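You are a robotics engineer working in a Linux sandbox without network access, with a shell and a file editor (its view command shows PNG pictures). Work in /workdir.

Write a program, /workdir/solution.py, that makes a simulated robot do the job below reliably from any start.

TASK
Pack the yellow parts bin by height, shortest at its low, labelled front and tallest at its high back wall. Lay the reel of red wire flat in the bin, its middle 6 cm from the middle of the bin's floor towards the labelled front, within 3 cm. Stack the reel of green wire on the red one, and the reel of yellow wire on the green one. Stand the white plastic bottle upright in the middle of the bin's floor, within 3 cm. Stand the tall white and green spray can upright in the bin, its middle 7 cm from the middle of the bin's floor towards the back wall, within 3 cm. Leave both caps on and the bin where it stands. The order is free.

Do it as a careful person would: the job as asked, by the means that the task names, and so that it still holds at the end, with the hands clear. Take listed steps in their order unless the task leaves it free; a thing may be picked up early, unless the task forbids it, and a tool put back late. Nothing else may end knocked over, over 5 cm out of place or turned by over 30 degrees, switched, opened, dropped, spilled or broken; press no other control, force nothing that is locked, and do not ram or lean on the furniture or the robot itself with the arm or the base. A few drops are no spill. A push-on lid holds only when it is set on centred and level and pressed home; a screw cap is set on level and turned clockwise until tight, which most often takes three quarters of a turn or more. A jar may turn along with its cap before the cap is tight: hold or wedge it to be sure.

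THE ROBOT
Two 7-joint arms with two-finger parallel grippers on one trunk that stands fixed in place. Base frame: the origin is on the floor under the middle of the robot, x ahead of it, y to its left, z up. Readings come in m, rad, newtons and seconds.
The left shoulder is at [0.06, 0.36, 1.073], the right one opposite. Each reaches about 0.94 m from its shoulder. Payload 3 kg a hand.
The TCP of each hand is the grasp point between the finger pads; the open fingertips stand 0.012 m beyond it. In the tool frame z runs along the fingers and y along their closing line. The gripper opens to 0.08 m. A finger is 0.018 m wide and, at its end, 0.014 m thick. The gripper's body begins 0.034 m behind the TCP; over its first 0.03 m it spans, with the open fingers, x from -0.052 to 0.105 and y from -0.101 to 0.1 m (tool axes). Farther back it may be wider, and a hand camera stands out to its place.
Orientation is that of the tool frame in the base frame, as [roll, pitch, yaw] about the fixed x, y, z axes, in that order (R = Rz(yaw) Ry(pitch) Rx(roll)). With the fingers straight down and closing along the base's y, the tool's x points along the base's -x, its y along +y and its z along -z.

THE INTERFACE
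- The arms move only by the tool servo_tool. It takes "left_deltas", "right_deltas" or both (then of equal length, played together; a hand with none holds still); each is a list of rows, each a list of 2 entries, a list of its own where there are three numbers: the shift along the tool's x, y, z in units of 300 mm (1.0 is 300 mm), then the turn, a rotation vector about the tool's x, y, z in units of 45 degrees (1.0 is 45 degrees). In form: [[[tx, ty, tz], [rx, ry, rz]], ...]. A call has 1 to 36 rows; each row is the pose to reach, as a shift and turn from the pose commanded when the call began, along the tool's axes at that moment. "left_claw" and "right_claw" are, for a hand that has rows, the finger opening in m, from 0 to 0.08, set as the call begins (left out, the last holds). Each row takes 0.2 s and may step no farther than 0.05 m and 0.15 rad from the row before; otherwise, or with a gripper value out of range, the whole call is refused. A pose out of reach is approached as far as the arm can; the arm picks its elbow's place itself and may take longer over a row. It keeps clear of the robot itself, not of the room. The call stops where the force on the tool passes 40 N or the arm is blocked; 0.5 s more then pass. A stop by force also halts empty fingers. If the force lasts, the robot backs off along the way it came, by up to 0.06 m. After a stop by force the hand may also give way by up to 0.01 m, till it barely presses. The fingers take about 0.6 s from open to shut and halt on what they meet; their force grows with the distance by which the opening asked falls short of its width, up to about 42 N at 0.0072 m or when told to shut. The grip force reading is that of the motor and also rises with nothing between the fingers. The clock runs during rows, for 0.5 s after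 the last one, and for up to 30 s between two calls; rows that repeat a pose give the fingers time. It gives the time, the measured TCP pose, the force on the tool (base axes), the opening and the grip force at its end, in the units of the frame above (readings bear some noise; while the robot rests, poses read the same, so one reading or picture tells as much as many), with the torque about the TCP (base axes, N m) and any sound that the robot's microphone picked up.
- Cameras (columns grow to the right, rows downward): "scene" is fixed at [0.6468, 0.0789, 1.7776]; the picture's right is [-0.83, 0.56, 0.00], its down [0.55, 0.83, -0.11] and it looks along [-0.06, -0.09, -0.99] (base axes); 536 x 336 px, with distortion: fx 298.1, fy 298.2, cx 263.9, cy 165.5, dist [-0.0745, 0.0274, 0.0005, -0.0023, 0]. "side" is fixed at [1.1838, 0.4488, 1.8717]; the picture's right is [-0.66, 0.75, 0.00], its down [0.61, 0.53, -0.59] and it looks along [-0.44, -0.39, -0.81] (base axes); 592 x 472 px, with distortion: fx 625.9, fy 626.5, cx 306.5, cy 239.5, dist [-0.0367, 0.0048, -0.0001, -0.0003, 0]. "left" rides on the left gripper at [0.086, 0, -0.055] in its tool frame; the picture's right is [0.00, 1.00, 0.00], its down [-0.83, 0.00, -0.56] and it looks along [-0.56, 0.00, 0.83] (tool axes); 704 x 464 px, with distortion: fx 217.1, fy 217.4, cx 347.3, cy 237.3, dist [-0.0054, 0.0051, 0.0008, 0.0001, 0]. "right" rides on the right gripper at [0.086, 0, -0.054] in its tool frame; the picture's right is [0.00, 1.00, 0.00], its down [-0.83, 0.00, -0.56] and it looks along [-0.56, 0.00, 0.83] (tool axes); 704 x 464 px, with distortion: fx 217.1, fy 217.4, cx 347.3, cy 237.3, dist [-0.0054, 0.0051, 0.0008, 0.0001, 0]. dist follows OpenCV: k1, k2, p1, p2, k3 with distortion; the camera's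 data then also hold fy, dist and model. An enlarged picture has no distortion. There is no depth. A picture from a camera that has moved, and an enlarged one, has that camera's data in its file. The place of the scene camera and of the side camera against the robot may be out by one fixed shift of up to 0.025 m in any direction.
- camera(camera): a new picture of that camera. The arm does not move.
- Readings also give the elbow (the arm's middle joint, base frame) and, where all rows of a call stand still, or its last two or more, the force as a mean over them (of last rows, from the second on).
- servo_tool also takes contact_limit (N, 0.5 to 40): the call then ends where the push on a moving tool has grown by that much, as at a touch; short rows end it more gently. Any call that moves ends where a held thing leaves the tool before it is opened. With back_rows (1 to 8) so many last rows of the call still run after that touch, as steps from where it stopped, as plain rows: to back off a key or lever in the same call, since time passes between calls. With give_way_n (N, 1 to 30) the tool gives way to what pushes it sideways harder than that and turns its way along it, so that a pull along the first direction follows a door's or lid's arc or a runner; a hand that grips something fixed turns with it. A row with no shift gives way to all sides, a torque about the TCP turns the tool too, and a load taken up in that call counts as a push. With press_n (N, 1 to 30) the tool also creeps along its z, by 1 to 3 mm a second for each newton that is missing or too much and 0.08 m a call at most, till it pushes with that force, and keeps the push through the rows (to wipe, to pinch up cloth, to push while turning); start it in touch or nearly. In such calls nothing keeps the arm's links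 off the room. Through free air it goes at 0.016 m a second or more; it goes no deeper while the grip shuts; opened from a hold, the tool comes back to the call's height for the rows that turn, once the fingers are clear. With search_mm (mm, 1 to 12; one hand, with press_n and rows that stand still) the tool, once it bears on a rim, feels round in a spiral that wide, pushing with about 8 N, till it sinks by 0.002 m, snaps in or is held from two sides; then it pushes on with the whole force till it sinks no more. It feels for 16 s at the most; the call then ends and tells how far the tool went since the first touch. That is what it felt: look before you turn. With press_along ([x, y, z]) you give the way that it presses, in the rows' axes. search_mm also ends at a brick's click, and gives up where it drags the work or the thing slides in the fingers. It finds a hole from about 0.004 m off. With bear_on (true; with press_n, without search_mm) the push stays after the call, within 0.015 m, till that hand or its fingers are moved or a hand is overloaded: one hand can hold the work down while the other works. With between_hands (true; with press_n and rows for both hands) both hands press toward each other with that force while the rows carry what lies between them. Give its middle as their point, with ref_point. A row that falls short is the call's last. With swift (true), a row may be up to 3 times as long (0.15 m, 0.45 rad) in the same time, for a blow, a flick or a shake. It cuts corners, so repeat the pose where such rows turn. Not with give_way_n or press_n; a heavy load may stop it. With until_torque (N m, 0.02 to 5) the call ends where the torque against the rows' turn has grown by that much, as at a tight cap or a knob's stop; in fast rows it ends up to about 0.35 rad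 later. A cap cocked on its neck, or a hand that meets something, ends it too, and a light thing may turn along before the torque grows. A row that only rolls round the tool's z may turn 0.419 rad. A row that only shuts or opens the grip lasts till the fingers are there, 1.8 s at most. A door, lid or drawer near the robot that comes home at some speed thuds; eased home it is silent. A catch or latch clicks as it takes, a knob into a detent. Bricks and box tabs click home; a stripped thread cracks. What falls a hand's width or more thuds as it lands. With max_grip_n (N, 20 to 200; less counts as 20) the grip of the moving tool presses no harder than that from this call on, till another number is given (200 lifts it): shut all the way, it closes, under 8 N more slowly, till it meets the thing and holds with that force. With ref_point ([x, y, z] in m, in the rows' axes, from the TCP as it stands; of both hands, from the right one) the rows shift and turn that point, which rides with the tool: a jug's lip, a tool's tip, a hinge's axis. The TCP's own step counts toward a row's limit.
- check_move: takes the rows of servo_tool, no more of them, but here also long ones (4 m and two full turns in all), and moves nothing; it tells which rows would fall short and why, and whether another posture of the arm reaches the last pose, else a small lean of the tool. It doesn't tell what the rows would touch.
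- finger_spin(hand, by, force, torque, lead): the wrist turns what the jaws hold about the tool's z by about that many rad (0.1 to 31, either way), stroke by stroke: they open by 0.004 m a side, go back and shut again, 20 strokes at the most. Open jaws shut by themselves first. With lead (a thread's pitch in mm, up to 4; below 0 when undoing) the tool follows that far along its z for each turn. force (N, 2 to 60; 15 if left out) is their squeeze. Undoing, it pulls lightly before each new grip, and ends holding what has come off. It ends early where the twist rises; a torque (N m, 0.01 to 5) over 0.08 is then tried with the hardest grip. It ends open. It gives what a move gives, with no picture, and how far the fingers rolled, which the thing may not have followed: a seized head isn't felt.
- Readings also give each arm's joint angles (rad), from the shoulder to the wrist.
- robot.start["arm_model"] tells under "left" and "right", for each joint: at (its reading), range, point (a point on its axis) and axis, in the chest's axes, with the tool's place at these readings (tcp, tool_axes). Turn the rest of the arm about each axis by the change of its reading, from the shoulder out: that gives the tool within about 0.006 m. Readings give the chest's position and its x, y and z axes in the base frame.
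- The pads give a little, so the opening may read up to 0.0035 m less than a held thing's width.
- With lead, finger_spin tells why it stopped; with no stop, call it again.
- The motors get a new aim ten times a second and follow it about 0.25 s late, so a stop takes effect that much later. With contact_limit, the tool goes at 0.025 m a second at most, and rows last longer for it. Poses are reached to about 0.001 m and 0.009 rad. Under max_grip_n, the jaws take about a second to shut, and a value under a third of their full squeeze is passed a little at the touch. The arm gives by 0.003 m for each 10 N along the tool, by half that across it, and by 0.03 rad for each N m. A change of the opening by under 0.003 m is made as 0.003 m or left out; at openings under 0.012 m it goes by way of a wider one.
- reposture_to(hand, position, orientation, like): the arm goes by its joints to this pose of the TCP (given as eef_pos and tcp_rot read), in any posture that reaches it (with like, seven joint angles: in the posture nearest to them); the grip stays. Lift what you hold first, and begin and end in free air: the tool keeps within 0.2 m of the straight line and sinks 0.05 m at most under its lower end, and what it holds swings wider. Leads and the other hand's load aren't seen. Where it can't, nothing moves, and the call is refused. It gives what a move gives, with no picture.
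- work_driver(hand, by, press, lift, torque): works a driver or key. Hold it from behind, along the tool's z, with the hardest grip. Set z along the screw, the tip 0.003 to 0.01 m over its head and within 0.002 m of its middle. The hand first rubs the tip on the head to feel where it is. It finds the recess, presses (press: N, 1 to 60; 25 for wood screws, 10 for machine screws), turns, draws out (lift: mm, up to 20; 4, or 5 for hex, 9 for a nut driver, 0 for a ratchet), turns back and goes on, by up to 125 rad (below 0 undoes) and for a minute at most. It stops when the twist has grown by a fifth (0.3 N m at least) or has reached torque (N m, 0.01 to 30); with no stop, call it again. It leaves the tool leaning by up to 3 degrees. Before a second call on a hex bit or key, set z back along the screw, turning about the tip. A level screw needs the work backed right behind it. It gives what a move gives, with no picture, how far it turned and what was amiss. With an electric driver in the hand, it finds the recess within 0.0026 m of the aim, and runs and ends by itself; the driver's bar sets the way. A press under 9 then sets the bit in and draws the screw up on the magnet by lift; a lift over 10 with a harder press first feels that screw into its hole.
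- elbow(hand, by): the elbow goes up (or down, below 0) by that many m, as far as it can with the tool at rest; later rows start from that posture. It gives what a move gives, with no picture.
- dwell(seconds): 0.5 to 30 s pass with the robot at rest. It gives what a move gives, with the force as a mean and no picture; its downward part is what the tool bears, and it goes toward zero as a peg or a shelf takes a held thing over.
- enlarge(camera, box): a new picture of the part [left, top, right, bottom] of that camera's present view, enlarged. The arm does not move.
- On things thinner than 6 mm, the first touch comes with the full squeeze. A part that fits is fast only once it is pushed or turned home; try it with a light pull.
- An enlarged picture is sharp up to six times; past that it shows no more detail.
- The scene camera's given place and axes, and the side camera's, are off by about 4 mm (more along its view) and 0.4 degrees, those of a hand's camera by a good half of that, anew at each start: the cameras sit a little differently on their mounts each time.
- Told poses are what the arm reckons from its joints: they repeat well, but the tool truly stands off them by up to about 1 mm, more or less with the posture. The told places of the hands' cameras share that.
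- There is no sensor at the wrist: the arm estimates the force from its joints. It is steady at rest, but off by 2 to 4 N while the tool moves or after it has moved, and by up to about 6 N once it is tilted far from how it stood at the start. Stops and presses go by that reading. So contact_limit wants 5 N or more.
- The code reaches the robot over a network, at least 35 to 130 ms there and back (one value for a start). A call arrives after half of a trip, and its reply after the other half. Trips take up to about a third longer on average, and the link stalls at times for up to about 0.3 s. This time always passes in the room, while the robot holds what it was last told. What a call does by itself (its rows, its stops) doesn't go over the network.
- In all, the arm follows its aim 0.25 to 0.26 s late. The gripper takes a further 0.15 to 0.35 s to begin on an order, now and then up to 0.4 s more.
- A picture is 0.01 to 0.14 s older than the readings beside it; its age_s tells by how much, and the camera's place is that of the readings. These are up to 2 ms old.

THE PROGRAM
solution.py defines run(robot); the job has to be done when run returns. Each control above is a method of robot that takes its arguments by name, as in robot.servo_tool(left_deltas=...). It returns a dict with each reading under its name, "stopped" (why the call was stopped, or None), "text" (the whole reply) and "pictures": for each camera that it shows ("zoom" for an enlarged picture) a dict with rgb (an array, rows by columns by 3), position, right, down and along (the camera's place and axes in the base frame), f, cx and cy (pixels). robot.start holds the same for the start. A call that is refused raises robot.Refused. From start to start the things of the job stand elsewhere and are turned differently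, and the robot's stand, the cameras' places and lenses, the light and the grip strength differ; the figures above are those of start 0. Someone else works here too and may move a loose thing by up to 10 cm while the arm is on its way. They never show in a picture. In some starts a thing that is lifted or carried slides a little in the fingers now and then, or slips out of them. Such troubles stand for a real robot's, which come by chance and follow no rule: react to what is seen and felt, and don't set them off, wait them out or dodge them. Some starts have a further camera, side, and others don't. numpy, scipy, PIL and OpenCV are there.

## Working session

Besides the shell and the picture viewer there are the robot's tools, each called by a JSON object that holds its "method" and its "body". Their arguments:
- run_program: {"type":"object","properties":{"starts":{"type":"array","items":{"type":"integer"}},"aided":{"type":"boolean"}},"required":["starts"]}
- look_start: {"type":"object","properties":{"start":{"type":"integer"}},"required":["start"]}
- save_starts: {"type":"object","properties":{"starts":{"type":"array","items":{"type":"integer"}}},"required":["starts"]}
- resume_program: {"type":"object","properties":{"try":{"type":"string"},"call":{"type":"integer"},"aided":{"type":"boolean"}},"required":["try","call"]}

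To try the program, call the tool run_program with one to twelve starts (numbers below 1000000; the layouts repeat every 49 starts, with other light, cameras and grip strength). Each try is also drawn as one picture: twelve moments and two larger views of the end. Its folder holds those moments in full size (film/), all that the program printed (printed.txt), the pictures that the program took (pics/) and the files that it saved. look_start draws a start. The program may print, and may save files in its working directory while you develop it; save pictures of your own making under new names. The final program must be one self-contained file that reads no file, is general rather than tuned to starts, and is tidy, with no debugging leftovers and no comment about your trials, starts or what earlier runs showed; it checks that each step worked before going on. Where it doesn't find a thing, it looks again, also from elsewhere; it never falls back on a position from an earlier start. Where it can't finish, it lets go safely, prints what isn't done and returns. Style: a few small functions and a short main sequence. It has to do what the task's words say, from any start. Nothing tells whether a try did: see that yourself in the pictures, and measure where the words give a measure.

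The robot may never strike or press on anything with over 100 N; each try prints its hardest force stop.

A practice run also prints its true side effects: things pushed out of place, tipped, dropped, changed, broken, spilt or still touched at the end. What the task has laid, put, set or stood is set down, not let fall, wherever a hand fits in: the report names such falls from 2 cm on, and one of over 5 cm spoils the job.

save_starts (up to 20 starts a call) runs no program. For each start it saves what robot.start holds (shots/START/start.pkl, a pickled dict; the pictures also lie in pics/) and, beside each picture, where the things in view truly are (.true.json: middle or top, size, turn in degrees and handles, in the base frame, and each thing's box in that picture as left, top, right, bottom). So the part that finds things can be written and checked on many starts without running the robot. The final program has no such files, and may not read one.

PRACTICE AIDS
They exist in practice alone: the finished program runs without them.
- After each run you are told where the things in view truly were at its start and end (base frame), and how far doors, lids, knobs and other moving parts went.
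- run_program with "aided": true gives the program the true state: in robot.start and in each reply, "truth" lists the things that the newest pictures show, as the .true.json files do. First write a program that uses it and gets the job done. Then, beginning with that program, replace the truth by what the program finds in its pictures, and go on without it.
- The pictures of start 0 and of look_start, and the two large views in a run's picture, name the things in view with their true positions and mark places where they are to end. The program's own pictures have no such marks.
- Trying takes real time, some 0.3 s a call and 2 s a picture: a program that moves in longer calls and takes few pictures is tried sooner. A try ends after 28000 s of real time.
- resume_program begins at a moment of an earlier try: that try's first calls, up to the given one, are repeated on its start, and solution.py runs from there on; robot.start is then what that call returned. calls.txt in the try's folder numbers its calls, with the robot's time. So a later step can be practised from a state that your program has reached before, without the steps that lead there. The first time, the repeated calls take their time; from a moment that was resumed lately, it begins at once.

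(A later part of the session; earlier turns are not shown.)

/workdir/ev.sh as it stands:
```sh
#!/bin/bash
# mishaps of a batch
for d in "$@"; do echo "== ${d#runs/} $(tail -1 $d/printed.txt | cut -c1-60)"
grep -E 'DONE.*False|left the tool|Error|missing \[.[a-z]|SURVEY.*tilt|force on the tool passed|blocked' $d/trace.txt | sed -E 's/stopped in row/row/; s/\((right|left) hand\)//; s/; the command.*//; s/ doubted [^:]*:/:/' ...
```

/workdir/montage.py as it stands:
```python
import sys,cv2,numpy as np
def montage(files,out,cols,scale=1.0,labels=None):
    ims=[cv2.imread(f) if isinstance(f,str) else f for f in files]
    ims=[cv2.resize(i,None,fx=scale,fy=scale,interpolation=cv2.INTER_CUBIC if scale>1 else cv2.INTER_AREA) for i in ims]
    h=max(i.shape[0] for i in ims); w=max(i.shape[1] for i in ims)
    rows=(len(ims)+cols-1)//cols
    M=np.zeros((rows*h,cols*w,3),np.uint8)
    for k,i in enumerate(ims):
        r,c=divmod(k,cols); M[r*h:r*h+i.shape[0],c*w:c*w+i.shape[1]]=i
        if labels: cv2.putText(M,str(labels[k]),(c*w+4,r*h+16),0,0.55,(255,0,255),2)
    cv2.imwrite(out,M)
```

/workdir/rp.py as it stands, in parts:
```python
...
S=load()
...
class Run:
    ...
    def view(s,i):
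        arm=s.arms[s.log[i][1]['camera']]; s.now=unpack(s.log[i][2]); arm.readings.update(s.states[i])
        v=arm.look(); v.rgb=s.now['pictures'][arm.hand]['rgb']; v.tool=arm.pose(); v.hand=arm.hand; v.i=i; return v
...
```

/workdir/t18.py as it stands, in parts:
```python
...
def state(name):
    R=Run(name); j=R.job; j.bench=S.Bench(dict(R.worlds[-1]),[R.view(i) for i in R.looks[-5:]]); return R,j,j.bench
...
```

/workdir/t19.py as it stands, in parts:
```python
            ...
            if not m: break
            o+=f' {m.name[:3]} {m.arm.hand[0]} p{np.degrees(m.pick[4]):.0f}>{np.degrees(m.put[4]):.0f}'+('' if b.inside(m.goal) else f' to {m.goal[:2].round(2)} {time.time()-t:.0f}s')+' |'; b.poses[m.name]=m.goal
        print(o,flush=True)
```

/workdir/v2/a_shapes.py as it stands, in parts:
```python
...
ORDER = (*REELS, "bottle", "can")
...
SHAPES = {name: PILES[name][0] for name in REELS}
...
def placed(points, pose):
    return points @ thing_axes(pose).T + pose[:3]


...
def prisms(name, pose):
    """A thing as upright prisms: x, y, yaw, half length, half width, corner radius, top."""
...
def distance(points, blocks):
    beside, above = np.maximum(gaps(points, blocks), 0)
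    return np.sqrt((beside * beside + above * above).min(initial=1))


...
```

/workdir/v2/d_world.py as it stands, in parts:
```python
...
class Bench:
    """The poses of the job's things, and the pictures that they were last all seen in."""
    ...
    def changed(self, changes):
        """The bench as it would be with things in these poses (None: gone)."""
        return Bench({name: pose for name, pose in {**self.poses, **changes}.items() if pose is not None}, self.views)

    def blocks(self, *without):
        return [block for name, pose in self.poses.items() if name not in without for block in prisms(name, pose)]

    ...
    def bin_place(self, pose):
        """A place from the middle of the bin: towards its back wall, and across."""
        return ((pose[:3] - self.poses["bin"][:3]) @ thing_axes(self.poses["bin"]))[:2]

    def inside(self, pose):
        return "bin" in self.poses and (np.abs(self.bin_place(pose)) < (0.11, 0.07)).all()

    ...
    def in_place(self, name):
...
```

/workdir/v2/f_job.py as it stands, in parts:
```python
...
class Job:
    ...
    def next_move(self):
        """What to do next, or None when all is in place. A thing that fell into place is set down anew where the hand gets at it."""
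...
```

{"method": "run_program", "body": {"starts": [107,108,109,110,111,112,113,114,115,116,117,118], "aided": true}}

```text
start 107: the program ran to its end; ended at 221 s after 84 calls; force stops 0; side effects: none; picture: runs/021_start107/film.png
truly, at the start (base frame, m): red wire reel middle [0.59, -0.25, 0.772], turned -90.0 degrees; parts bin top [0.661, 0.064, 0.764], turned -171.0 degrees; green wire reel middle [0.59, -0.13, 0.772], turned -90.0 degrees; yellow wire reel middle [0.639, 0.353, 0.772], turned 2.0 degrees; alcohol bottle middle [0.708, -0.182, 0.818], turned -72.0 degrees; activator can middle [0.566, -0.329, 0.837], turned -10.0 degrees; can cap middle [0.566, -0.329, 0.92], turned -10.0 degrees; parts bin middle [0.661, 0.064, 0.822], turned -171.0 degrees; lid middle [0.708, -0.182, 0.87], turned -72.0 degrees; radio aerial middle [0.823, 0.173, 0.859], turned to 0.6 degrees (shut -45.0, open 3.0); motor lead middle [0.847, 0.235, 0.863], turned to -0.0 degrees (shut 0.0, open 60.0); battery socket middle [0.871, 0.207, 0.869], turned to 0.0 degrees (shut -25.0, open 0.0); rear wheel middle [0.832, 0.218, 0.796], turned to 0.0 degrees (shut 0.0, open 360.0); video loom middle [0.887, 0.249, 0.898], turned to -0.0 degrees (shut -25.0, open 25.0); video lead middle [0.899, 0.261, 0.935], turned to 0.0 degrees (shut -50.0, open 50.0); cab door middle [0.841, 0.342, 0.862], turned to 0.0 degrees (shut 0.0, open 65.0)
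truly, at the end (base frame, m): red wire reel middle [0.665, 0.115, 0.776], turned -21.0 degrees; green wire reel middle [0.668, 0.11, 0.8], turned -90.0 degrees; yellow wire reel middle [0.669, 0.111, 0.824], turned -29.0 degrees; alcohol bottle middle [0.662, 0.052, 0.822], turned 8.0 degrees; activator can middle [0.671, -0.009, 0.841], turned 19.0 degrees
truly, parts that move: radio aerial turns from -45 (shut) to 3 (open) degrees: 0.6 at the start, 0.6 to 0.6 on the way, 0.6 at the end; motor lead turns from 0 (shut) to 60 (open) degrees: -0 at the start, -0 to -0 on the way, -0 at the end; battery socket turns from -25 (shut) to 0 (open) degrees: 0 at the start, 0 to 0 on the way, 0 at the end; rear wheel turns from 0 (shut) to 360 (open) degrees: 0 at the start, 0 to 0 on the way, 0 at the end; video loom turns from -25 (shut) to 25 (open) degrees: -0 at the start, -0 to -0 on the way, -0 at the end; video lead turns from -50 (shut) to 50 (open) degrees: 0 at the start, 0 to 0 on the way, 0 at the end; cab door turns from 0 (shut) to 65 (open) degrees: 0 at the start, 0 to 0 on the way, 0 at the end; truck camera turns from 0 (shut) to 48 (open) degrees: -0 at the start, -0 to -0 on the way, -0 at the end
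The bin is packed.

start 108: the program ran to its end; ended at 226 s after 90 calls; force stops 0; side effects: none; picture: runs/021_start108/film.png
truly, at the start (base frame, m): red wire reel middle [0.687, -0.327, 0.772], turned 95.0 degrees; parts bin top [0.742, 0.039, 0.764], turned -55.0 degrees; green wire reel middle [0.697, -0.188, 0.772], turned 16.0 degrees; yellow wire reel middle [0.705, 0.282, 0.772], turned 11.0 degrees; alcohol bottle middle [0.83, -0.15, 0.818], turned -90.0 degrees; activator can middle [0.77, -0.316, 0.837], turned -152.0 degrees; can cap middle [0.77, -0.316, 0.92], turned -152.0 degrees; parts bin middle [0.742, 0.039, 0.822], turned -55.0 degrees; lid middle [0.83, -0.15, 0.87], turned -90.0 degrees; radio aerial middle [0.923, 0.173, 0.859], turned to 0.6 degrees (shut -45.0, open 3.0); motor lead middle [0.947, 0.235, 0.863], turned to -0.0 degrees (shut 0.0, open 60.0); cab door middle [0.941, 0.342, 0.862], turned to 0.0 degrees (shut 0.0, open 65.0); rear wheel middle [0.932, 0.218, 0.796], turned to 0.0 degrees (shut 0.0, open 360.0); battery socket middle [0.971, 0.207, 0.869], turned to 0.0 degrees (shut -25.0, open 0.0); video loom middle [0.987, 0.249, 0.898], turned to -0.0 degrees (shut -25.0, open 25.0); video lead middle [0.999, 0.261, 0.935], turned to 0.0 degrees (shut -50.0, open 50.0)
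truly, at the end (base frame, m): red wire reel middle [0.711, 0.0, 0.776], turned 69.0 degrees; parts bin top [0.742, 0.039, 0.764], turned -55.0 degrees; green wire reel middle [0.714, 0.002, 0.8], turned 11.0 degrees; yellow wire reel middle [0.714, 0.001, 0.824], turned -14.0 degrees; alcohol bottle middle [0.754, 0.047, 0.822], turned -56.0 degrees; activator can middle [0.804, 0.084, 0.841], turned -127.0 degrees
truly, parts that move: radio aerial turns from -45 (shut) to 3 (open) degrees: 0.6 at the start, 0.6 to 0.6 on the way, 0.6 at the end; motor lead turns from 0 (shut) to 60 (open) degrees: -0 at the start, -0 to -0 on the way, -0 at the end; cab door turns from 0 (shut) to 65 (open) degrees: 0 at the start, 0 to 0 on the way, 0 at the end; rear wheel turns from 0 (shut) to 360 (open) degrees: 0 at the start, 0 to 0 on the way, 0 at the end; battery socket turns from -25 (shut) to 0 (open) degrees: 0 at the start, 0 to 0 on the way, 0 at the end; video loom turns from -25 (shut) to 25 (open) degrees: -0 at the start, -0 to -0 on the way, -0 at the end; video lead turns from -50 (shut) to 50 (open) degrees: 0 at the start, 0 to 0 on the way, 0 at the end; truck camera turns from 0 (shut) to 48 (open) degrees: -0 at the start, -0 to -0 on the way, -0 at the end
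The bin is packed.

start 109: the program ran to its end; ended at 217 s after 85 calls; force stops 0; side effects: none; picture: runs/021_start109/film.png
truly, at the start (base frame, m): red wire reel middle [0.622, -0.198, 0.772], turned 167.0 degrees; parts bin top [0.71, 0.1, 0.764], turned -90.0 degrees; green wire reel middle [0.64, -0.08, 0.772], turned -90.0 degrees; yellow wire reel middle [0.664, 0.267, 0.772], turned 119.0 degrees; alcohol bottle middle [0.78, -0.1, 0.818], turned -90.0 degrees; activator can middle [0.791, -0.327, 0.837], turned -150.0 degrees; parts bin middle [0.71, 0.1, 0.822], turned -90.0 degrees; can cap middle [0.791, -0.327, 0.92], turned -150.0 degrees; lid middle [0.78, -0.1, 0.87], turned -90.0 degrees; radio aerial middle [0.873, 0.223, 0.859], turned to 0.6 degrees (shut -45.0, open 3.0); motor lead middle [0.897, 0.285, 0.863], turned to -0.0 degrees (shut 0.0, open 60.0); battery socket middle [0.921, 0.257, 0.869], turned to 0.0 degrees (shut -25.0, open 0.0); rear wheel middle [0.882, 0.268, 0.796], turned to 0.0 degrees (shut 0.0, open 360.0); video loom middle [0.937, 0.299, 0.898], turned to -0.0 degrees (shut -25.0, open 25.0); cab door middle [0.891, 0.392, 0.862], turned to 0.0 degrees (shut 0.0, open 65.0); video lead middle [0.949, 0.311, 0.935], turned to 0.0 degrees (shut -50.0, open 50.0)
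truly, at the end (base frame, m): red wire reel middle [0.661, 0.083, 0.776], turned -113.0 degrees; parts bin top [0.71, 0.1, 0.764], turned -90.0 degrees; green wire reel middle [0.667, 0.082, 0.8], turned -89.0 degrees; yellow wire reel middle [0.667, 0.084, 0.824], turned 90.0 degrees; alcohol bottle middle [0.719, 0.098, 0.822], turned -90.0 degrees; activator can middle [0.786, 0.097, 0.841], turned -119.0 degrees
truly, parts that move: radio aerial turns from -45 (shut) to 3 (open) degrees: 0.6 at the start, 0.6 to 0.6 on the way, 0.6 at the end; motor lead turns from 0 (shut) to 60 (open) degrees: -0 at the start, -0 to -0 on the way, -0 at the end; battery socket turns from -25 (shut) to 0 (open) degrees: 0 at the start, 0 to 0 on the way, 0 at the end; rear wheel turns from 0 (shut) to 360 (open) degrees: 0 at the start, 0 to 0 on the way, 0 at the end; video loom turns from -25 (shut) to 25 (open) degrees: -0 at the start, -0 to -0 on the way, -0 at the end; cab door turns from 0 (shut) to 65 (open) degrees: 0 at the start, 0 to 0 on the way, 0 at the end; video lead turns from -50 (shut) to 50 (open) degrees: 0 at the start, 0 to 0 on the way, 0 at the end; cooling fan turns from 0 (shut) to 360 (open) degrees: 0 at the start, 0 to 0 on the way, 0 at the end
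The bin is packed.

start 110: the program ran to its end; ended at 348 s after 141 calls; force stops 0; side effects: none; picture: runs/021_start110/film.png
truly, at the start (base frame, m): red wire reel middle [0.677, -0.239, 0.772], turned -141.0 degrees; parts bin top [0.71, 0.05, 0.764], turned -90.0 degrees; green wire reel middle [0.663, -0.114, 0.772], turned 4.0 degrees; yellow wire reel middle [0.676, 0.366, 0.772], turned 86.0 degrees; alcohol bottle middle [0.741, -0.107, 0.818], turned 180.0 degrees; activator can middle [0.608, -0.392, 0.837], turned -153.0 degrees; can cap middle [0.608, -0.392, 0.92], turned -153.0 degrees; lid middle [0.741, -0.107, 0.87], turned 180.0 degrees; radio aerial middle [0.873, 0.173, 0.859], turned to 0.6 degrees (shut -45.0, open 3.0); parts bin middle [0.71, 0.05, 0.822], turned -90.0 degrees; motor lead middle [0.897, 0.235, 0.863], turned to -0.0 degrees (shut 0.0, open 60.0); video lead middle [0.949, 0.261, 0.935], turned to 0.0 degrees (shut -50.0, open 50.0); cab door middle [0.891, 0.342, 0.862], turned to 0.0 degrees (shut 0.0, open 65.0); cooling fan middle [0.95, 0.297, 0.946], turned to 0.0 degrees (shut 0.0, open 360.0); video loom middle [0.937, 0.249, 0.898], turned to -0.0 degrees (shut -25.0, open 25.0); battery socket middle [0.921, 0.207, 0.869], turned to 0.0 degrees (shut -25.0, open 0.0)
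truly, at the end (base frame, m): red wire reel middle [0.66, 0.063, 0.776], turned 169.0 degrees; parts bin top [0.71, 0.05, 0.764], turned -90.0 degrees; green wire reel middle [0.663, 0.066, 0.8], turned 50.0 degrees; yellow wire reel middle [0.658, 0.067, 0.824], turned 65.0 degrees; alcohol bottle middle [0.722, 0.049, 0.822], turned -90.0 degrees; activator can middle [0.783, 0.051, 0.841], turned -152.0 degrees
truly, parts that move: radio aerial turns from -45 (shut) to 3 (open) degrees: 0.6 at the start, 0.6 to 0.6 on the way, 0.6 at the end; motor lead turns from 0 (shut) to 60 (open) degrees: -0 at the start, -0 to -0 on the way, -0 at the end; video lead turns from -50 (shut) to 50 (open) degrees: 0 at the start, 0 to 0 on the way, 0 at the end; cab door turns from 0 (shut) to 65 (open) degrees: 0 at the start, 0 to 0 on the way, 0 at the end; cooling fan turns from 0 (shut) to 360 (open) degrees: 0 at the start, 0 to 0 on the way, 0 at the end; video loom turns from -25 (shut) to 25 (open) degrees: -0 at the start, -0 to -0 on the way, -0 at the end; battery socket turns from -25 (shut) to 0 (open) degrees: 0 at the start, 0 to 0 on the way, 0 at the end; video aerial turns from -50 (shut) to 50 (open) degrees: 0 at the start, 0 to 0 on the way, 0 at the end
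The bin is packed.

start 111: the program ran to its end; ended at 256 s after 103 calls; force stops 0; side effects: none; picture: runs/021_start111/film.png
truly, at the start (base frame, m): red wire reel middle [0.645, -0.313, 0.772], turned 121.0 degrees; parts bin top [0.716, 0.024, 0.764], turned 174.0 degrees; green wire reel middle [0.641, -0.216, 0.772], turned -135.0 degrees; yellow wire reel middle [0.675, 0.27, 0.772], turned -25.0 degrees; alcohol bottle middle [0.794, -0.234, 0.818], turned -7.0 degrees; activator can middle [0.799, -0.338, 0.837], turned 95.0 degrees; parts bin middle [0.716, 0.024, 0.822], turned 174.0 degrees; can cap middle [0.799, -0.338, 0.92], turned 95.0 degrees; lid middle [0.794, -0.234, 0.87], turned -7.0 degrees; radio aerial middle [0.873, 0.123, 0.859], turned to 0.6 degrees (shut -45.0, open 3.0); motor lead middle [0.897, 0.185, 0.863], turned to -0.0 degrees (shut 0.0, open 60.0); cab door middle [0.891, 0.292, 0.862], turned to 0.0 degrees (shut 0.0, open 65.0); battery socket middle [0.921, 0.157, 0.869], turned to 0.0 degrees (shut -25.0, open 0.0); video lead middle [0.949, 0.211, 0.935], turned to 0.0 degrees (shut -50.0, open 50.0); video loom middle [0.937, 0.199, 0.898], turned to -0.0 degrees (shut -25.0, open 25.0); cooling fan middle [0.95, 0.247, 0.946], turned to 0.0 degrees (shut 0.0, open 360.0)
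truly, at the end (base frame, m): red wire reel middle [0.736, 0.072, 0.776], turned 156.0 degrees; parts bin top [0.716, 0.024, 0.764], turned 174.0 degrees; green wire reel middle [0.736, 0.072, 0.8], turned -46.0 degrees; yellow wire reel middle [0.738, 0.071, 0.824], turned -62.0 degrees; alcohol bottle middle [0.711, 0.015, 0.822], turned -3.0 degrees; activator can middle [0.708, -0.051, 0.841], turned 118.0 degrees
truly, parts that move: radio aerial turns from -45 (shut) to 3 (open) degrees: 0.6 at the start, 0.6 to 0.6 on the way, 0.6 at the end; motor lead turns from 0 (shut) to 60 (open) degrees: -0 at the start, -0 to -0 on the way, -0 at the end; cab door turns from 0 (shut) to 65 (open) degrees: 0 at the start, 0 to 0 on the way, 0 at the end; battery socket turns from -25 (shut) to 0 (open) degrees: 0 at the start, 0 to 0 on the way, 0 at the end; video lead turns from -50 (shut) to 50 (open) degrees: 0 at the start, 0 to 0 on the way, 0 at the end; video loom turns from -25 (shut) to 25 (open) degrees: -0 at the start, -0 to -0 on the way, -0 at the end; cooling fan turns from 0 (shut) to 360 (open) degrees: 0 at the start, 0 to 0 on the way, 0 at the end; truck camera turns from 0 (shut) to 48 (open) degrees: -0 at the start, -0 to -0 on the way, -0 at the end
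The bin is packed.

start 112: the program ran to its end; ended at 289 s after 120 calls; force stops 0; side effects: none; picture: runs/021_start112/film.png
truly, at the start (base frame, m): red wire reel middle [0.652, -0.239, 0.772], turned -154.0 degrees; parts bin top [0.71, 0.05, 0.764], turned -90.0 degrees; green wire reel middle [0.657, -0.111, 0.772], turned -25.0 degrees; yellow wire reel middle [0.683, 0.366, 0.772], turned -82.0 degrees; alcohol bottle middle [0.754, -0.162, 0.818], turned -25.0 degrees; activator can middle [0.766, -0.237, 0.837], turned 173.0 degrees; can cap middle [0.766, -0.237, 0.92], turned 173.0 degrees; lid middle [0.754, -0.162, 0.87], turned -25.0 degrees; parts bin middle [0.71, 0.05, 0.822], turned -90.0 degrees; radio aerial middle [0.873, 0.173, 0.859], turned to 0.6 degrees (shut -45.0, open 3.0); motor lead middle [0.897, 0.235, 0.863], turned to -0.0 degrees (shut 0.0, open 60.0); battery socket middle [0.921, 0.207, 0.869], turned to 0.0 degrees (shut -25.0, open 0.0); cab door middle [0.891, 0.342, 0.862], turned to 0.0 degrees (shut 0.0, open 65.0); video lead middle [0.949, 0.261, 0.935], turned to 0.0 degrees (shut -50.0, open 50.0); video loom middle [0.937, 0.249, 0.898], turned to -0.0 degrees (shut -25.0, open 25.0); rear wheel middle [0.882, 0.218, 0.796], turned to 0.0 degrees (shut 0.0, open 360.0)
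truly, at the end (base frame, m): red wire reel middle [0.663, 0.064, 0.776], turned -137.0 degrees; parts bin top [0.71, 0.05, 0.764], turned -90.0 degrees; green wire reel middle [0.668, 0.069, 0.8], turned 36.0 degrees; yellow wire reel middle [0.666, 0.067, 0.824], turned -152.0 degrees; alcohol bottle middle [0.723, 0.049, 0.822], turned 85.0 degrees; activator can middle [0.786, 0.053, 0.841], turned -166.0 degrees
truly, parts that move: radio aerial turns from -45 (shut) to 3 (open) degrees: 0.6 at the start, 0.6 to 0.6 on the way, 0.6 at the end; motor lead turns from 0 (shut) to 60 (open) degrees: -0 at the start, -0 to -0 on the way, -0 at the end; battery socket turns from -25 (shut) to 0 (open) degrees: 0 at the start, 0 to 0 on the way, 0 at the end; cab door turns from 0 (shut) to 65 (open) degrees: 0 at the start, 0 to 0 on the way, 0 at the end; video lead turns from -50 (shut) to 50 (open) degrees: 0 at the start, 0 to 0 on the way, 0 at the end; video loom turns from -25 (shut) to 25 (open) degrees: -0 at the start, -0 to -0 on the way, -0 at the end; rear wheel turns from 0 (shut) to 360 (open) degrees: 0 at the start, 0 to 0 on the way, 0 at the end; truck camera turns from 0 (shut) to 48 (open) degrees: -0 at the start, -0 to -0 on the way, -0 at the end
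The bin is packed.

start 113: the program ran to its end; ended at 213 s after 86 calls; force stops 0; side effects: none; picture: runs/021_start113/film.png
truly, at the start (base frame, m): red wire reel middle [0.635, -0.273, 0.772], turned -74.0 degrees; parts bin top [0.71, 0.05, 0.764], turned -90.0 degrees; green wire reel middle [0.635, -0.154, 0.772], turned 57.0 degrees; yellow wire reel middle [0.675, 0.291, 0.772], turned -176.0 degrees; alcohol bottle middle [0.806, -0.372, 0.818], turned 113.0 degrees; activator can middle [0.793, -0.167, 0.837], turned 100.0 degrees; parts bin middle [0.71, 0.05, 0.822], turned -90.0 degrees; can cap middle [0.793, -0.167, 0.92], turned 100.0 degrees; radio aerial middle [0.873, 0.173, 0.859], turned to 0.6 degrees (shut -45.0, open 3.0); motor lead middle [0.897, 0.236, 0.863], turned to -0.0 degrees (shut 0.0, open 60.0); lid middle [0.806, -0.372, 0.87], turned 113.0 degrees; cab door middle [0.891, 0.342, 0.862], turned to 0.0 degrees (shut 0.0, open 65.0); rear wheel middle [0.881, 0.218, 0.796], turned to 0.0 degrees (shut 0.0, open 360.0); battery socket middle [0.921, 0.207, 0.869], turned to 0.0 degrees (shut -25.0, open 0.0); video loom middle [0.937, 0.249, 0.898], turned to -0.0 degrees (shut -25.0, open 25.0); video lead middle [0.949, 0.261, 0.935], turned to 0.0 degrees (shut -50.0, open 50.0)
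truly, at the end (base frame, m): red wire reel middle [0.66, 0.067, 0.776], turned -93.0 degrees; parts bin top [0.71, 0.05, 0.764], turned -90.0 degrees; green wire reel middle [0.665, 0.068, 0.8], turned -3.0 degrees; yellow wire reel middle [0.663, 0.071, 0.824], turned 114.0 degrees; alcohol bottle middle [0.721, 0.053, 0.822], turned 83.0 degrees; activator can middle [0.78, 0.051, 0.841], turned 110.0 degrees
truly, parts that move: radio aerial turns from -45 (shut) to 3 (open) degrees: 0.6 at the start, 0.6 to 0.6 on the way, 0.6 at the end; motor lead turns from 0 (shut) to 60 (open) degrees: -0 at the start, -0 to -0 on the way, -0 at the end; cab door turns from 0 (shut) to 65 (open) degrees: 0 at the start, 0 to 0 on the way, 0 at the end; rear wheel turns from 0 (shut) to 360 (open) degrees: 0 at the start, 0 to 0 on the way, 0 at the end; battery socket turns from -25 (shut) to 0 (open) degrees: 0 at the start, 0 to 0 on the way, 0 at the end; video loom turns from -25 (shut) to 25 (open) degrees: -0 at the start, -0 to -0 on the way, -0 at the end; video lead turns from -50 (shut) to 50 (open) degrees: 0 at the start, 0 to 0 on the way, 0 at the end; cooling fan turns from 0 (shut) to 360 (open) degrees: 0 at the start, 0 to 0 on the way, 0 at the end
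The bin is packed.

start 114: the program ran to its end; ended at 220 s after 86 calls; force stops 0; side effects: none; picture: runs/021_start114/film.png
truly, at the start (base frame, m): red wire reel middle [0.626, -0.214, 0.772], turned 147.0 degrees; parts bin top [0.71, 0.1, 0.764], turned -90.0 degrees; green wire reel middle [0.626, -0.123, 0.772], turned 112.0 degrees; yellow wire reel middle [0.67, 0.272, 0.772], turned 168.0 degrees; alcohol bottle middle [0.749, -0.061, 0.818], turned -30.0 degrees; activator can middle [0.807, -0.417, 0.837], turned -85.0 degrees; lid middle [0.749, -0.061, 0.87], turned -30.0 degrees; parts bin middle [0.71, 0.1, 0.822], turned -90.0 degrees; can cap middle [0.807, -0.417, 0.92], turned -85.0 degrees; radio aerial middle [0.873, 0.223, 0.859], turned to 0.6 degrees (shut -45.0, open 3.0); motor lead middle [0.897, 0.285, 0.863], turned to -0.0 degrees (shut 0.0, open 60.0); fresh paper towel middle [0.9, -0.27, 0.76], its own corners [[0.852, -0.205, 0.76], [0.839, -0.324, 0.76], [0.948, -0.336, 0.76], [0.961, -0.216, 0.76]], 100% lying open; battery socket middle [0.921, 0.257, 0.869], turned to 0.0 degrees (shut -25.0, open 0.0); rear wheel middle [0.882, 0.268, 0.796], turned to 0.0 degrees (shut 0.0, open 360.0); printed bumper middle [0.911, -0.116, 0.778], turned -10.0 degrees; video loom middle [0.937, 0.299, 0.898], turned to -0.0 degrees (shut -25.0, open 25.0)
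truly, at the end (base frame, m): red wire reel middle [0.661, 0.084, 0.776], turned 147.0 degrees; parts bin top [0.71, 0.1, 0.764], turned -90.0 degrees; green wire reel middle [0.666, 0.082, 0.8], turned -159.0 degrees; yellow wire reel middle [0.665, 0.081, 0.824], turned -42.0 degrees; alcohol bottle middle [0.72, 0.096, 0.822], turned -91.0 degrees; activator can middle [0.783, 0.094, 0.841], turned -45.0 degrees
truly, parts that move: radio aerial turns from -45 (shut) to 3 (open) degrees: 0.6 at the start, 0.6 to 0.6 on the way, 0.6 at the end; motor lead turns from 0 (shut) to 60 (open) degrees: -0 at the start, -0 to -0 on the way, -0 at the end; battery socket turns from -25 (shut) to 0 (open) degrees: 0 at the start, 0 to 0 on the way, 0 at the end; rear wheel turns from 0 (shut) to 360 (open) degrees: 0 at the start, 0 to 0 on the way, 0 at the end; video loom turns from -25 (shut) to 25 (open) degrees: -0 at the start, -0 to -0 on the way, -0 at the end; video lead turns from -50 (shut) to 50 (open) degrees: 0 at the start, 0 to 0 on the way, 0 at the end; cab door turns from 0 (shut) to 65 (open) degrees: 0 at the start, 0 to 0 on the way, 0 at the end; cooling fan turns from 0 (shut) to 360 (open) degrees: 0 at the start, 0 to 0 on the way, 0 at the end
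The bin is packed.

start 115: the program ran to its end; ended at 253 s after 97 calls; force stops 0; side effects: none; picture: runs/021_start115/film.png
truly, at the start (base frame, m): red wire reel middle [0.597, -0.327, 0.772], turned 116.0 degrees; parts bin top [0.643, 0.003, 0.764], turned -40.0 degrees; green wire reel middle [0.573, -0.205, 0.772], turned 137.0 degrees; yellow wire reel middle [0.603, 0.284, 0.772], turned 67.0 degrees; alcohol bottle middle [0.673, -0.235, 0.818], turned -59.0 degrees; activator can middle [0.668, -0.514, 0.837], turned 3.0 degrees; lid middle [0.673, -0.235, 0.87], turned -59.0 degrees; radio aerial middle [0.823, 0.123, 0.859], turned to 0.6 degrees (shut -45.0, open 3.0); can cap middle [0.668, -0.514, 0.92], turned 3.0 degrees; parts bin middle [0.643, 0.003, 0.822], turned -40.0 degrees; motor lead middle [0.847, 0.186, 0.863], turned to -0.0 degrees (shut 0.0, open 60.0); video lead middle [0.899, 0.211, 0.935], turned to 0.0 degrees (shut -50.0, open 50.0); battery socket middle [0.871, 0.157, 0.869], turned to 0.0 degrees (shut -25.0, open 0.0); video loom middle [0.887, 0.199, 0.898], turned to -0.0 degrees (shut -25.0, open 25.0); cooling fan middle [0.9, 0.247, 0.946], turned to 0.0 degrees (shut 0.0, open 360.0); video aerial middle [0.917, 0.248, 0.961], turned to 0.0 degrees (shut -50.0, open 50.0)
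truly, at the end (base frame, m): red wire reel middle [0.622, -0.049, 0.776], turned -180.0 degrees; parts bin top [0.643, 0.003, 0.764], turned -39.0 degrees; green wire reel middle [0.626, -0.045, 0.8], turned 67.0 degrees; yellow wire reel middle [0.625, -0.048, 0.824], turned 37.0 degrees; alcohol bottle middle [0.649, 0.01, 0.822], turned -39.0 degrees; activator can middle [0.694, 0.055, 0.841], turned 53.0 degrees
truly, parts that move: radio aerial turns from -45 (shut) to 3 (open) degrees: 0.6 at the start, 0.6 to 0.6 on the way, 0.6 at the end; motor lead turns from 0 (shut) to 60 (open) degrees: -0 at the start, -0 to -0 on the way, -0 at the end; video lead turns from -50 (shut) to 50 (open) degrees: 0 at the start, 0 to 0 on the way, 0 at the end; battery socket turns from -25 (shut) to 0 (open) degrees: 0 at the start, 0 to 0 on the way, 0 at the end; video loom turns from -25 (shut) to 25 (open) degrees: -0 at the start, -0 to -0 on the way, -0 at the end; cooling fan turns from 0 (shut) to 360 (open) degrees: 0 at the start, 0 to 0 on the way, 0 at the end; video aerial turns from -50 (shut) to 50 (open) degrees: 0 at the start, 0 to 0 on the way, 0 at the end; cab door turns from 0 (shut) to 65 (open) degrees: 0 at the start, 0 to 0 on the way, 0 at the end
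The bin is packed.

start 116: the program ran to its end; ended at 461 s after 189 calls; force stops 0; side effects: none; picture: runs/021_start116/film.png
truly, at the start (base frame, m): red wire reel middle [0.718, -0.329, 0.772], turned 68.0 degrees; parts bin top [0.76, 0.0, 0.764], turned -90.0 degrees; green wire reel middle [0.695, -0.17, 0.772], turned -112.0 degrees; yellow wire reel middle [0.735, 0.147, 0.772], turned 111.0 degrees; alcohol bottle middle [0.754, -0.42, 0.818], turned -122.0 degrees; activator can middle [0.82, -0.331, 0.837], turned -176.0 degrees; lid middle [0.754, -0.42, 0.87], turned -122.0 degrees; can cap middle [0.82, -0.331, 0.92], turned -176.0 degrees; parts bin middle [0.76, 0.0, 0.822], turned -90.0 degrees; radio aerial middle [0.923, 0.123, 0.859], turned to 0.6 degrees (shut -45.0, open 3.0); motor lead middle [0.947, 0.185, 0.863], turned to -0.0 degrees (shut 0.0, open 60.0); cab door middle [0.941, 0.292, 0.862], turned to 0.0 degrees (shut 0.0, open 65.0); video lead middle [0.999, 0.211, 0.935], turned to 0.0 degrees (shut -50.0, open 50.0); cooling fan middle [1.0, 0.247, 0.946], turned to 0.0 degrees (shut 0.0, open 360.0); video loom middle [0.987, 0.199, 0.898], turned to -0.0 degrees (shut -25.0, open 25.0); battery socket middle [0.971, 0.157, 0.869], turned to 0.0 degrees (shut -25.0, open 0.0)
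truly, at the end (base frame, m): red wire reel middle [0.708, -0.015, 0.776], turned 178.0 degrees; parts bin top [0.76, 0.0, 0.764], turned -90.0 degrees; green wire reel middle [0.712, -0.016, 0.8], turned -177.0 degrees; yellow wire reel middle [0.71, -0.022, 0.824], turned 121.0 degrees; alcohol bottle middle [0.768, 0.0, 0.822], turned -82.0 degrees; activator can middle [0.83, 0.0, 0.841], turned -146.0 degrees
truly, parts that move: radio aerial turns from -45 (shut) to 3 (open) degrees: 0.6 at the start, 0.6 to 0.6 on the way, 0.6 at the end; motor lead turns from 0 (shut) to 60 (open) degrees: -0 at the start, -0 to -0 on the way, -0 at the end; cab door turns from 0 (shut) to 65 (open) degrees: 0 at the start, 0 to 0 on the way, 0 at the end; video lead turns from -50 (shut) to 50 (open) degrees: 0 at the start, 0 to 0 on the way, 0 at the end; cooling fan turns from 0 (shut) to 360 (open) degrees: 0 at the start, 0 to 0 on the way, 0 at the end; video loom turns from -25 (shut) to 25 (open) degrees: -0 at the start, -0 to -0 on the way, -0 at the end; battery socket turns from -25 (shut) to 0 (open) degrees: 0 at the start, 0 to 0 on the way, 0 at the end; truck camera turns from 0 (shut) to 48 (open) degrees: -0 at the start, -0 to -0 on the way, -0 at the end
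The bin is packed.

start 117: the program ran to its end; ended at 212 s after 84 calls; force stops 0; side effects: none; picture: runs/021_start117/film.png
truly, at the start (base frame, m): red wire reel middle [0.649, -0.24, 0.772], turned -23.0 degrees; parts bin top [0.71, 0.05, 0.764], turned -90.0 degrees; green wire reel middle [0.66, -0.138, 0.772], turned -103.0 degrees; yellow wire reel middle [0.687, 0.268, 0.772], turned -162.0 degrees; alcohol bottle middle [0.766, -0.084, 0.818], turned 28.0 degrees; activator can middle [0.791, -0.221, 0.837], turned -5.0 degrees; parts bin middle [0.71, 0.05, 0.822], turned -90.0 degrees; can cap middle [0.791, -0.221, 0.92], turned -5.0 degrees; radio aerial middle [0.873, 0.173, 0.859], turned to 0.6 degrees (shut -45.0, open 3.0); lid middle [0.766, -0.084, 0.87], turned 28.0 degrees; motor lead middle [0.897, 0.235, 0.863], turned to -0.0 degrees (shut 0.0, open 60.0); cab door middle [0.891, 0.342, 0.862], turned to 0.0 degrees (shut 0.0, open 65.0); rear wheel middle [0.882, 0.218, 0.796], turned to 0.0 degrees (shut 0.0, open 360.0); battery socket middle [0.921, 0.207, 0.869], turned to 0.0 degrees (shut -25.0, open 0.0); video loom middle [0.937, 0.249, 0.898], turned to -0.0 degrees (shut -25.0, open 25.0); video lead middle [0.949, 0.261, 0.935], turned to 0.0 degrees (shut -50.0, open 50.0)
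truly, at the end (base frame, m): red wire reel middle [0.66, 0.036, 0.776], turned -51.0 degrees; parts bin top [0.71, 0.05, 0.764], turned -90.0 degrees; green wire reel middle [0.664, 0.036, 0.8], turned -82.0 degrees; yellow wire reel middle [0.663, 0.036, 0.824], turned 179.0 degrees; alcohol bottle middle [0.721, 0.05, 0.822], turned 88.0 degrees; activator can middle [0.783, 0.049, 0.841], turned 15.0 degrees
truly, parts that move: radio aerial turns from -45 (shut) to 3 (open) degrees: 0.6 at the start, 0.6 to 0.6 on the way, 0.6 at the end; motor lead turns from 0 (shut) to 60 (open) degrees: -0 at the start, -0 to -0 on the way, -0 at the end; cab door turns from 0 (shut) to 65 (open) degrees: 0 at the start, 0 to 0 on the way, 0 at the end; rear wheel turns from 0 (shut) to 360 (open) degrees: 0 at the start, 0 to 0 on the way, 0 at the end; battery socket turns from -25 (shut) to 0 (open) degrees: 0 at the start, 0 to 0 on the way, 0 at the end; video loom turns from -25 (shut) to 25 (open) degrees: -0 at the start, -0 to -0 on the way, -0 at the end; video lead turns from -50 (shut) to 50 (open) degrees: 0 at the start, 0 to 0 on the way, 0 at the end; truck camera turns from 0 (shut) to 48 (open) degrees: -0 at the start, -0 to -0 on the way, -0 at the end
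The bin is packed.

start 118: the program ran to its end; ended at 261 s after 107 calls; force stops 0; side effects: none; picture: runs/021_start118/film.png
truly, at the start (base frame, m): red wire reel middle [0.631, -0.272, 0.772], turned -112.0 degrees; parts bin top [0.71, 0.1, 0.764], turned -90.0 degrees; green wire reel middle [0.649, -0.164, 0.772], turned 38.0 degrees; yellow wire reel middle [0.678, 0.329, 0.772], turned -160.0 degrees; alcohol bottle middle [0.69, -0.034, 0.818], turned -91.0 degrees; activator can middle [0.71, -0.375, 0.837], turned -97.0 degrees; can cap middle [0.71, -0.375, 0.92], turned -97.0 degrees; lid middle [0.69, -0.034, 0.87], turned -91.0 degrees; parts bin middle [0.71, 0.1, 0.822], turned -90.0 degrees; radio aerial middle [0.873, 0.223, 0.859], turned to 0.6 degrees (shut -45.0, open 3.0); fresh paper towel middle [0.9, -0.27, 0.76], its own corners [[0.852, -0.205, 0.76], [0.839, -0.324, 0.76], [0.948, -0.336, 0.76], [0.961, -0.216, 0.76]], 100% lying open; motor lead middle [0.897, 0.285, 0.863], turned to -0.0 degrees (shut 0.0, open 60.0); printed bumper middle [0.911, -0.116, 0.778], turned -10.0 degrees; battery socket middle [0.921, 0.257, 0.869], turned to 0.0 degrees (shut -25.0, open 0.0); video lead middle [0.949, 0.311, 0.935], turned to 0.0 degrees (shut -50.0, open 50.0); video loom middle [0.937, 0.299, 0.898], turned to -0.0 degrees (shut -25.0, open 25.0)
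truly, at the end (base frame, m): red wire reel middle [0.661, 0.083, 0.776], turned -92.0 degrees; parts bin top [0.71, 0.1, 0.764], turned -90.0 degrees; green wire reel middle [0.665, 0.082, 0.8], turned 62.0 degrees; yellow wire reel middle [0.662, 0.08, 0.824], turned -170.0 degrees; alcohol bottle middle [0.719, 0.098, 0.822], turned -90.0 degrees; activator can middle [0.786, 0.092, 0.841], turned -78.0 degrees
truly, parts that move: radio aerial turns from -45 (shut) to 3 (open) degrees: 0.6 at the start, 0.6 to 0.6 on the way, 0.6 at the end; motor lead turns from 0 (shut) to 60 (open) degrees: -0 at the start, -0 to -0 on the way, -0 at the end; battery socket turns from -25 (shut) to 0 (open) degrees: 0 at the start, 0 to 0 on the way, 0 at the end; video lead turns from -50 (shut) to 50 (open) degrees: 0 at the start, 0 to 0 on the way, 0 at the end; video loom turns from -25 (shut) to 25 (open) degrees: -0 at the start, -0 to -0 on the way, -0 at the end; rear wheel turns from 0 (shut) to 360 (open) degrees: 0 at the start, 0 to 0 on the way, 0 at the end; cooling fan turns from 0 (shut) to 360 (open) degrees: 0 at the start, 0 to 0 on the way, 0 at the end; truck camera turns from 0 (shut) to 48 (open) degrees: -0 at the start, -0 to -0 on the way, -0 at the end
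The bin is packed.
```

```bash
cd /workdir && cat > meas.py <<'E'
from rp import *
import glob
for d in sys.argv[1:]:
    R=Run(d.split('/')[-1]); w=R.worlds[-1]; w0=next(x for x in R.worlds if 'bin' in x); b=S.Bench(w,[])
    e=lambda n,u: np.linalg.norm(b.bin_place(w[n])-(u,0))*1000
    print(R.name, f"red {e('red reel',-.06):.0f} bottle {e('bottle',0):.0f} can {e('can',.07):.0f} | stack {np.linalg.norm(w['green reel'][:2]-w['red reel'][:2])*1000:.0f} {np.linalg.norm(w['yellow reel'][:2]-w['green reel'][:2])*1000:.0f} | tilts",[round(np.degrees(w[n][3])) for n in S.ORDER], f"bin moved {np.linalg.norm(w['bin'][:2]-w0['bin'][:2])*1000:.0f}")
E
python meas.py runs/021_*; ./ev.sh runs/021_*
```

```text
021_start107 red 16 bottle 12 can 4 | stack 6 1 | tilts [0, 0, 0, 0, 0] bin moved 0
021_start108 red 19 bottle 14 can 7 | stack 4 1 | tilts [0, 0, 0, 0, 0] bin moved 0
021_start109 red 20 bottle 9 can 7 | stack 6 2 | tilts [0, 0, 0, 0, 0] bin moved 0
021_start110 red 16 bottle 12 can 3 | stack 4 5 | tilts [0, 0, 0, 0, 0] bin moved 0
021_start111 red 18 bottle 10 can 5 | stack 0 2 | tilts [0, 0, 0, 0, 0] bin moved 0
021_start112 red 19 bottle 13 can 7 | stack 7 3 | tilts [0, 0, 0, 0, 0] bin moved 0
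021_start113 red 20 bottle 11 can 1 | stack 5 4 | tilts [0, 0, 0, 0, 0] bin moved 0
021_start114 red 19 bottle 11 can 7 | stack 5 1 | tilts [0, 0, 0, 0, 0] bin moved 0
021_start115 red 18 bottle 9 can 7 | stack 6 3 | tilts [0, 0, 0, 0, 0] bin moved 0
021_start116 red 17 bottle 8 can 0 | stack 4 6 | tilts [0, 0, 0, 0, 0] bin moved 0
021_start117 red 17 bottle 11 can 3 | stack 4 1 | tilts [0, 0, 0, 0, 0] bin moved 0
021_start118 red 20 bottle 9 can 10 | stack 4 4 | tilts [0, 0, 0, 0, 0] bin moved 0
== 021_start107 The bin is packed.
== 021_start108 The bin is packed.
== 021_start109 The bin is packed.
== 021_start110 The bin is packed.
    40 t117 l rows21 [0.669, 0.236, 0.841] gap 0.0000 row 9 : the held thing left the tool
DONE yellow reel False yel 5,89 true [0.672, 0.276, 0.772, 0.0, 160.0]
DONE yellow reel False yel -36,-67 true [0.707, 0.342, 0.772, 0.0, 161.0]
    77 t202 l rows20 [0.676, 0.16, 0.931] gap 0.0000 row 15 : the held thing left the tool
DONE yellow reel False yel 27,163 true [0.679, 0.178, 0.772, 0.0, 156.0]
== 021_start111 The bin is packed.
DONE green reel False gre -58,-52 true [0.699, -0.165, 0.772, 0.0, -50.0]
== 021_start112 The bin is packed.
DONE red reel False red 21,61 true [0.629, -0.301, 0.772, 0.0, -68.0]
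DONE bottle False bot 3,-1 a-1 true [0.754, -0.162, 0.819, 0.0, 65.0]
== 021_start113 The bin is packed.
== 021_start114 The bin is packed.
== 021_start115 The bin is packed.
    16 t56 r rows20 [0.621, -0.044, 0.888] gap 0.0424 row 20 : the held thing left the tool
DONE red reel False red -25,-277,-4 true [0.622, -0.049, 0.776, 0.0, -90.0]
== 021_start116 The bin is packed.
    30 t85 r rows15 [0.703, -0.106, 0.931] gap 0.0000 row 10 : the held thing left the tool
DONE green reel False gre -6,-54 true [0.702, -0.116, 0.772, 0.0, -36.0]
DONE green reel False gre -3,-1 true [0.702, -0.116, 0.772, 0.0, -36.0]
DONE green reel False gre -4,56 true [0.664, -0.27, 0.772, 0.0, -67.0]
DONE bottle False bot 3,-1 a-9 true [0.754, -0.42, 0.819, 0.0, -32.0]
DONE can False can 4,5 true [0.82, -0.331, 0.852, 0.0, -86.0]
== 021_start117 The bin is packed.
== 021_start118 The bin is packed.
    29 t86 r rows18 [0.652, -0.119, 0.868] gap 0.0252 row 6 : the held thing left the tool
DONE green reel False gre 2,-37 true [0.647, -0.126, 0.772, 0.0, 92.0]
```

```bash
cd /workdir && cat > t22.py <<'E'
# upright things in awkward spots: plannable?
from t18 import *
rng=np.random.default_rng(int(sys.argv[1])); 
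for run in sys.argv[2:]:
    R,j,b0=state(run); w0=R.worlds[R.looks[3]]; b0.views=[R.view(i) for i in R.looks[:4]]
    for name in S.ORDER:
      for kind in ('wall','moved'):
        b=b0.changed({n:w0[n] for n in S.ORDER[S.ORDER.index(name):]})
        for _ in range(5000):
            p=w0[name].copy(); p[5]=rng.uniform(0,3)
            if kind=='wall': p[:2]+=(b0.poses[name][:2]-p[:2])*rng.random()+rng.normal(0,.03,2)
            else: a=rng.uniform(0,6.3); p[:2]+=rng.uniform(.04,.1)*np.array([np.cos(a),np.sin(a)])
            pts=S.placed(S.SHAPES[name].skin,p); room=S.distance(pts,b.blocks(name)); wall=S.distance(pts,S.prisms('bin',b.poses['bin']))
            if room>0.002 and not b.inside(p) and (wall<.025 or kind=='moved') and w0['bin'][0]-.2<p[0]<w0['bin'][0]+.12: break
        b.poses[name]=p; j.bench=b; o=f'{run} {name[:3]} {kind} {p[:2].round(3)} uv{b.bin_place(p).round(2)} room {room*1000:.0f} wall {wall*1000:.0f}:'
        for k in range(5):
            t=time.time()
            try: m=j.next_move()
            except S.Stuck as e: o+=f' STUCK {time.time()-t:.0f}s'; break
            o+=f' {m.name[:3]} {m.arm.hand[0]}'+('' if b.inside(m.goal) else f' out {time.time()-t:.0f}s')+' |'; b.poses[m.name]=m.goal
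            if b.in_place(name): break
        print(o,flush=True)
E
export OMP_NUM_THREADS=1 OPENBLAS_NUM_THREADS=1
(timeout 560 python t22.py 1 021_start107 021_start108 021_start109 021_start110 021_start111 021_start112 > /tmp/a.txt 2>&1 & timeout 560 python t22.py 2 021_start113 021_start114 021_start115 021_start116 021_start117 021_start118 > /tmp/b.txt 2>&1; wait); cat /tmp/a.txt /tmp/b.txt | wc -l; grep -h "STUCK\|Error\|out.*out" /tmp/a.txt /tmp/b.txt; grep -c out /tmp/a.txt /tmp/b.txt
```

```text
120
021_start107 red wall [ 0.644 -0.088] uv[ 0.15 -0.04] room 3 wall 3: gre r out 51s | bot r out 28s | red r out 8s | red l |
021_start110 red wall [ 0.693 -0.064] uv[-0.02 -0.11] room 3 wall 12: bot r out 30s | red r out 8s | red l |
021_start110 gre wall [ 0.682 -0.06 ] uv[-0.03 -0.11] room 8 wall 8: bot r out 20s | gre r out 7s | gre l |
021_start113 red wall [ 0.681 -0.059] uv[-0.03 -0.11] room 7 wall 7: can r out 32s | red r out 8s | red r |
021_start117 gre wall [ 0.633 -0.056] uv[-0.08 -0.11] room 4 wall 4: bot r out 22s | gre r out 8s | gre r |
021_start118 red wall [ 0.624 -0.008] uv[-0.09 -0.11] room 6 wall 6: bot r out 22s | red r out 8s | red r |
/tmp/a.txt:13
/tmp/b.txt:18
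```

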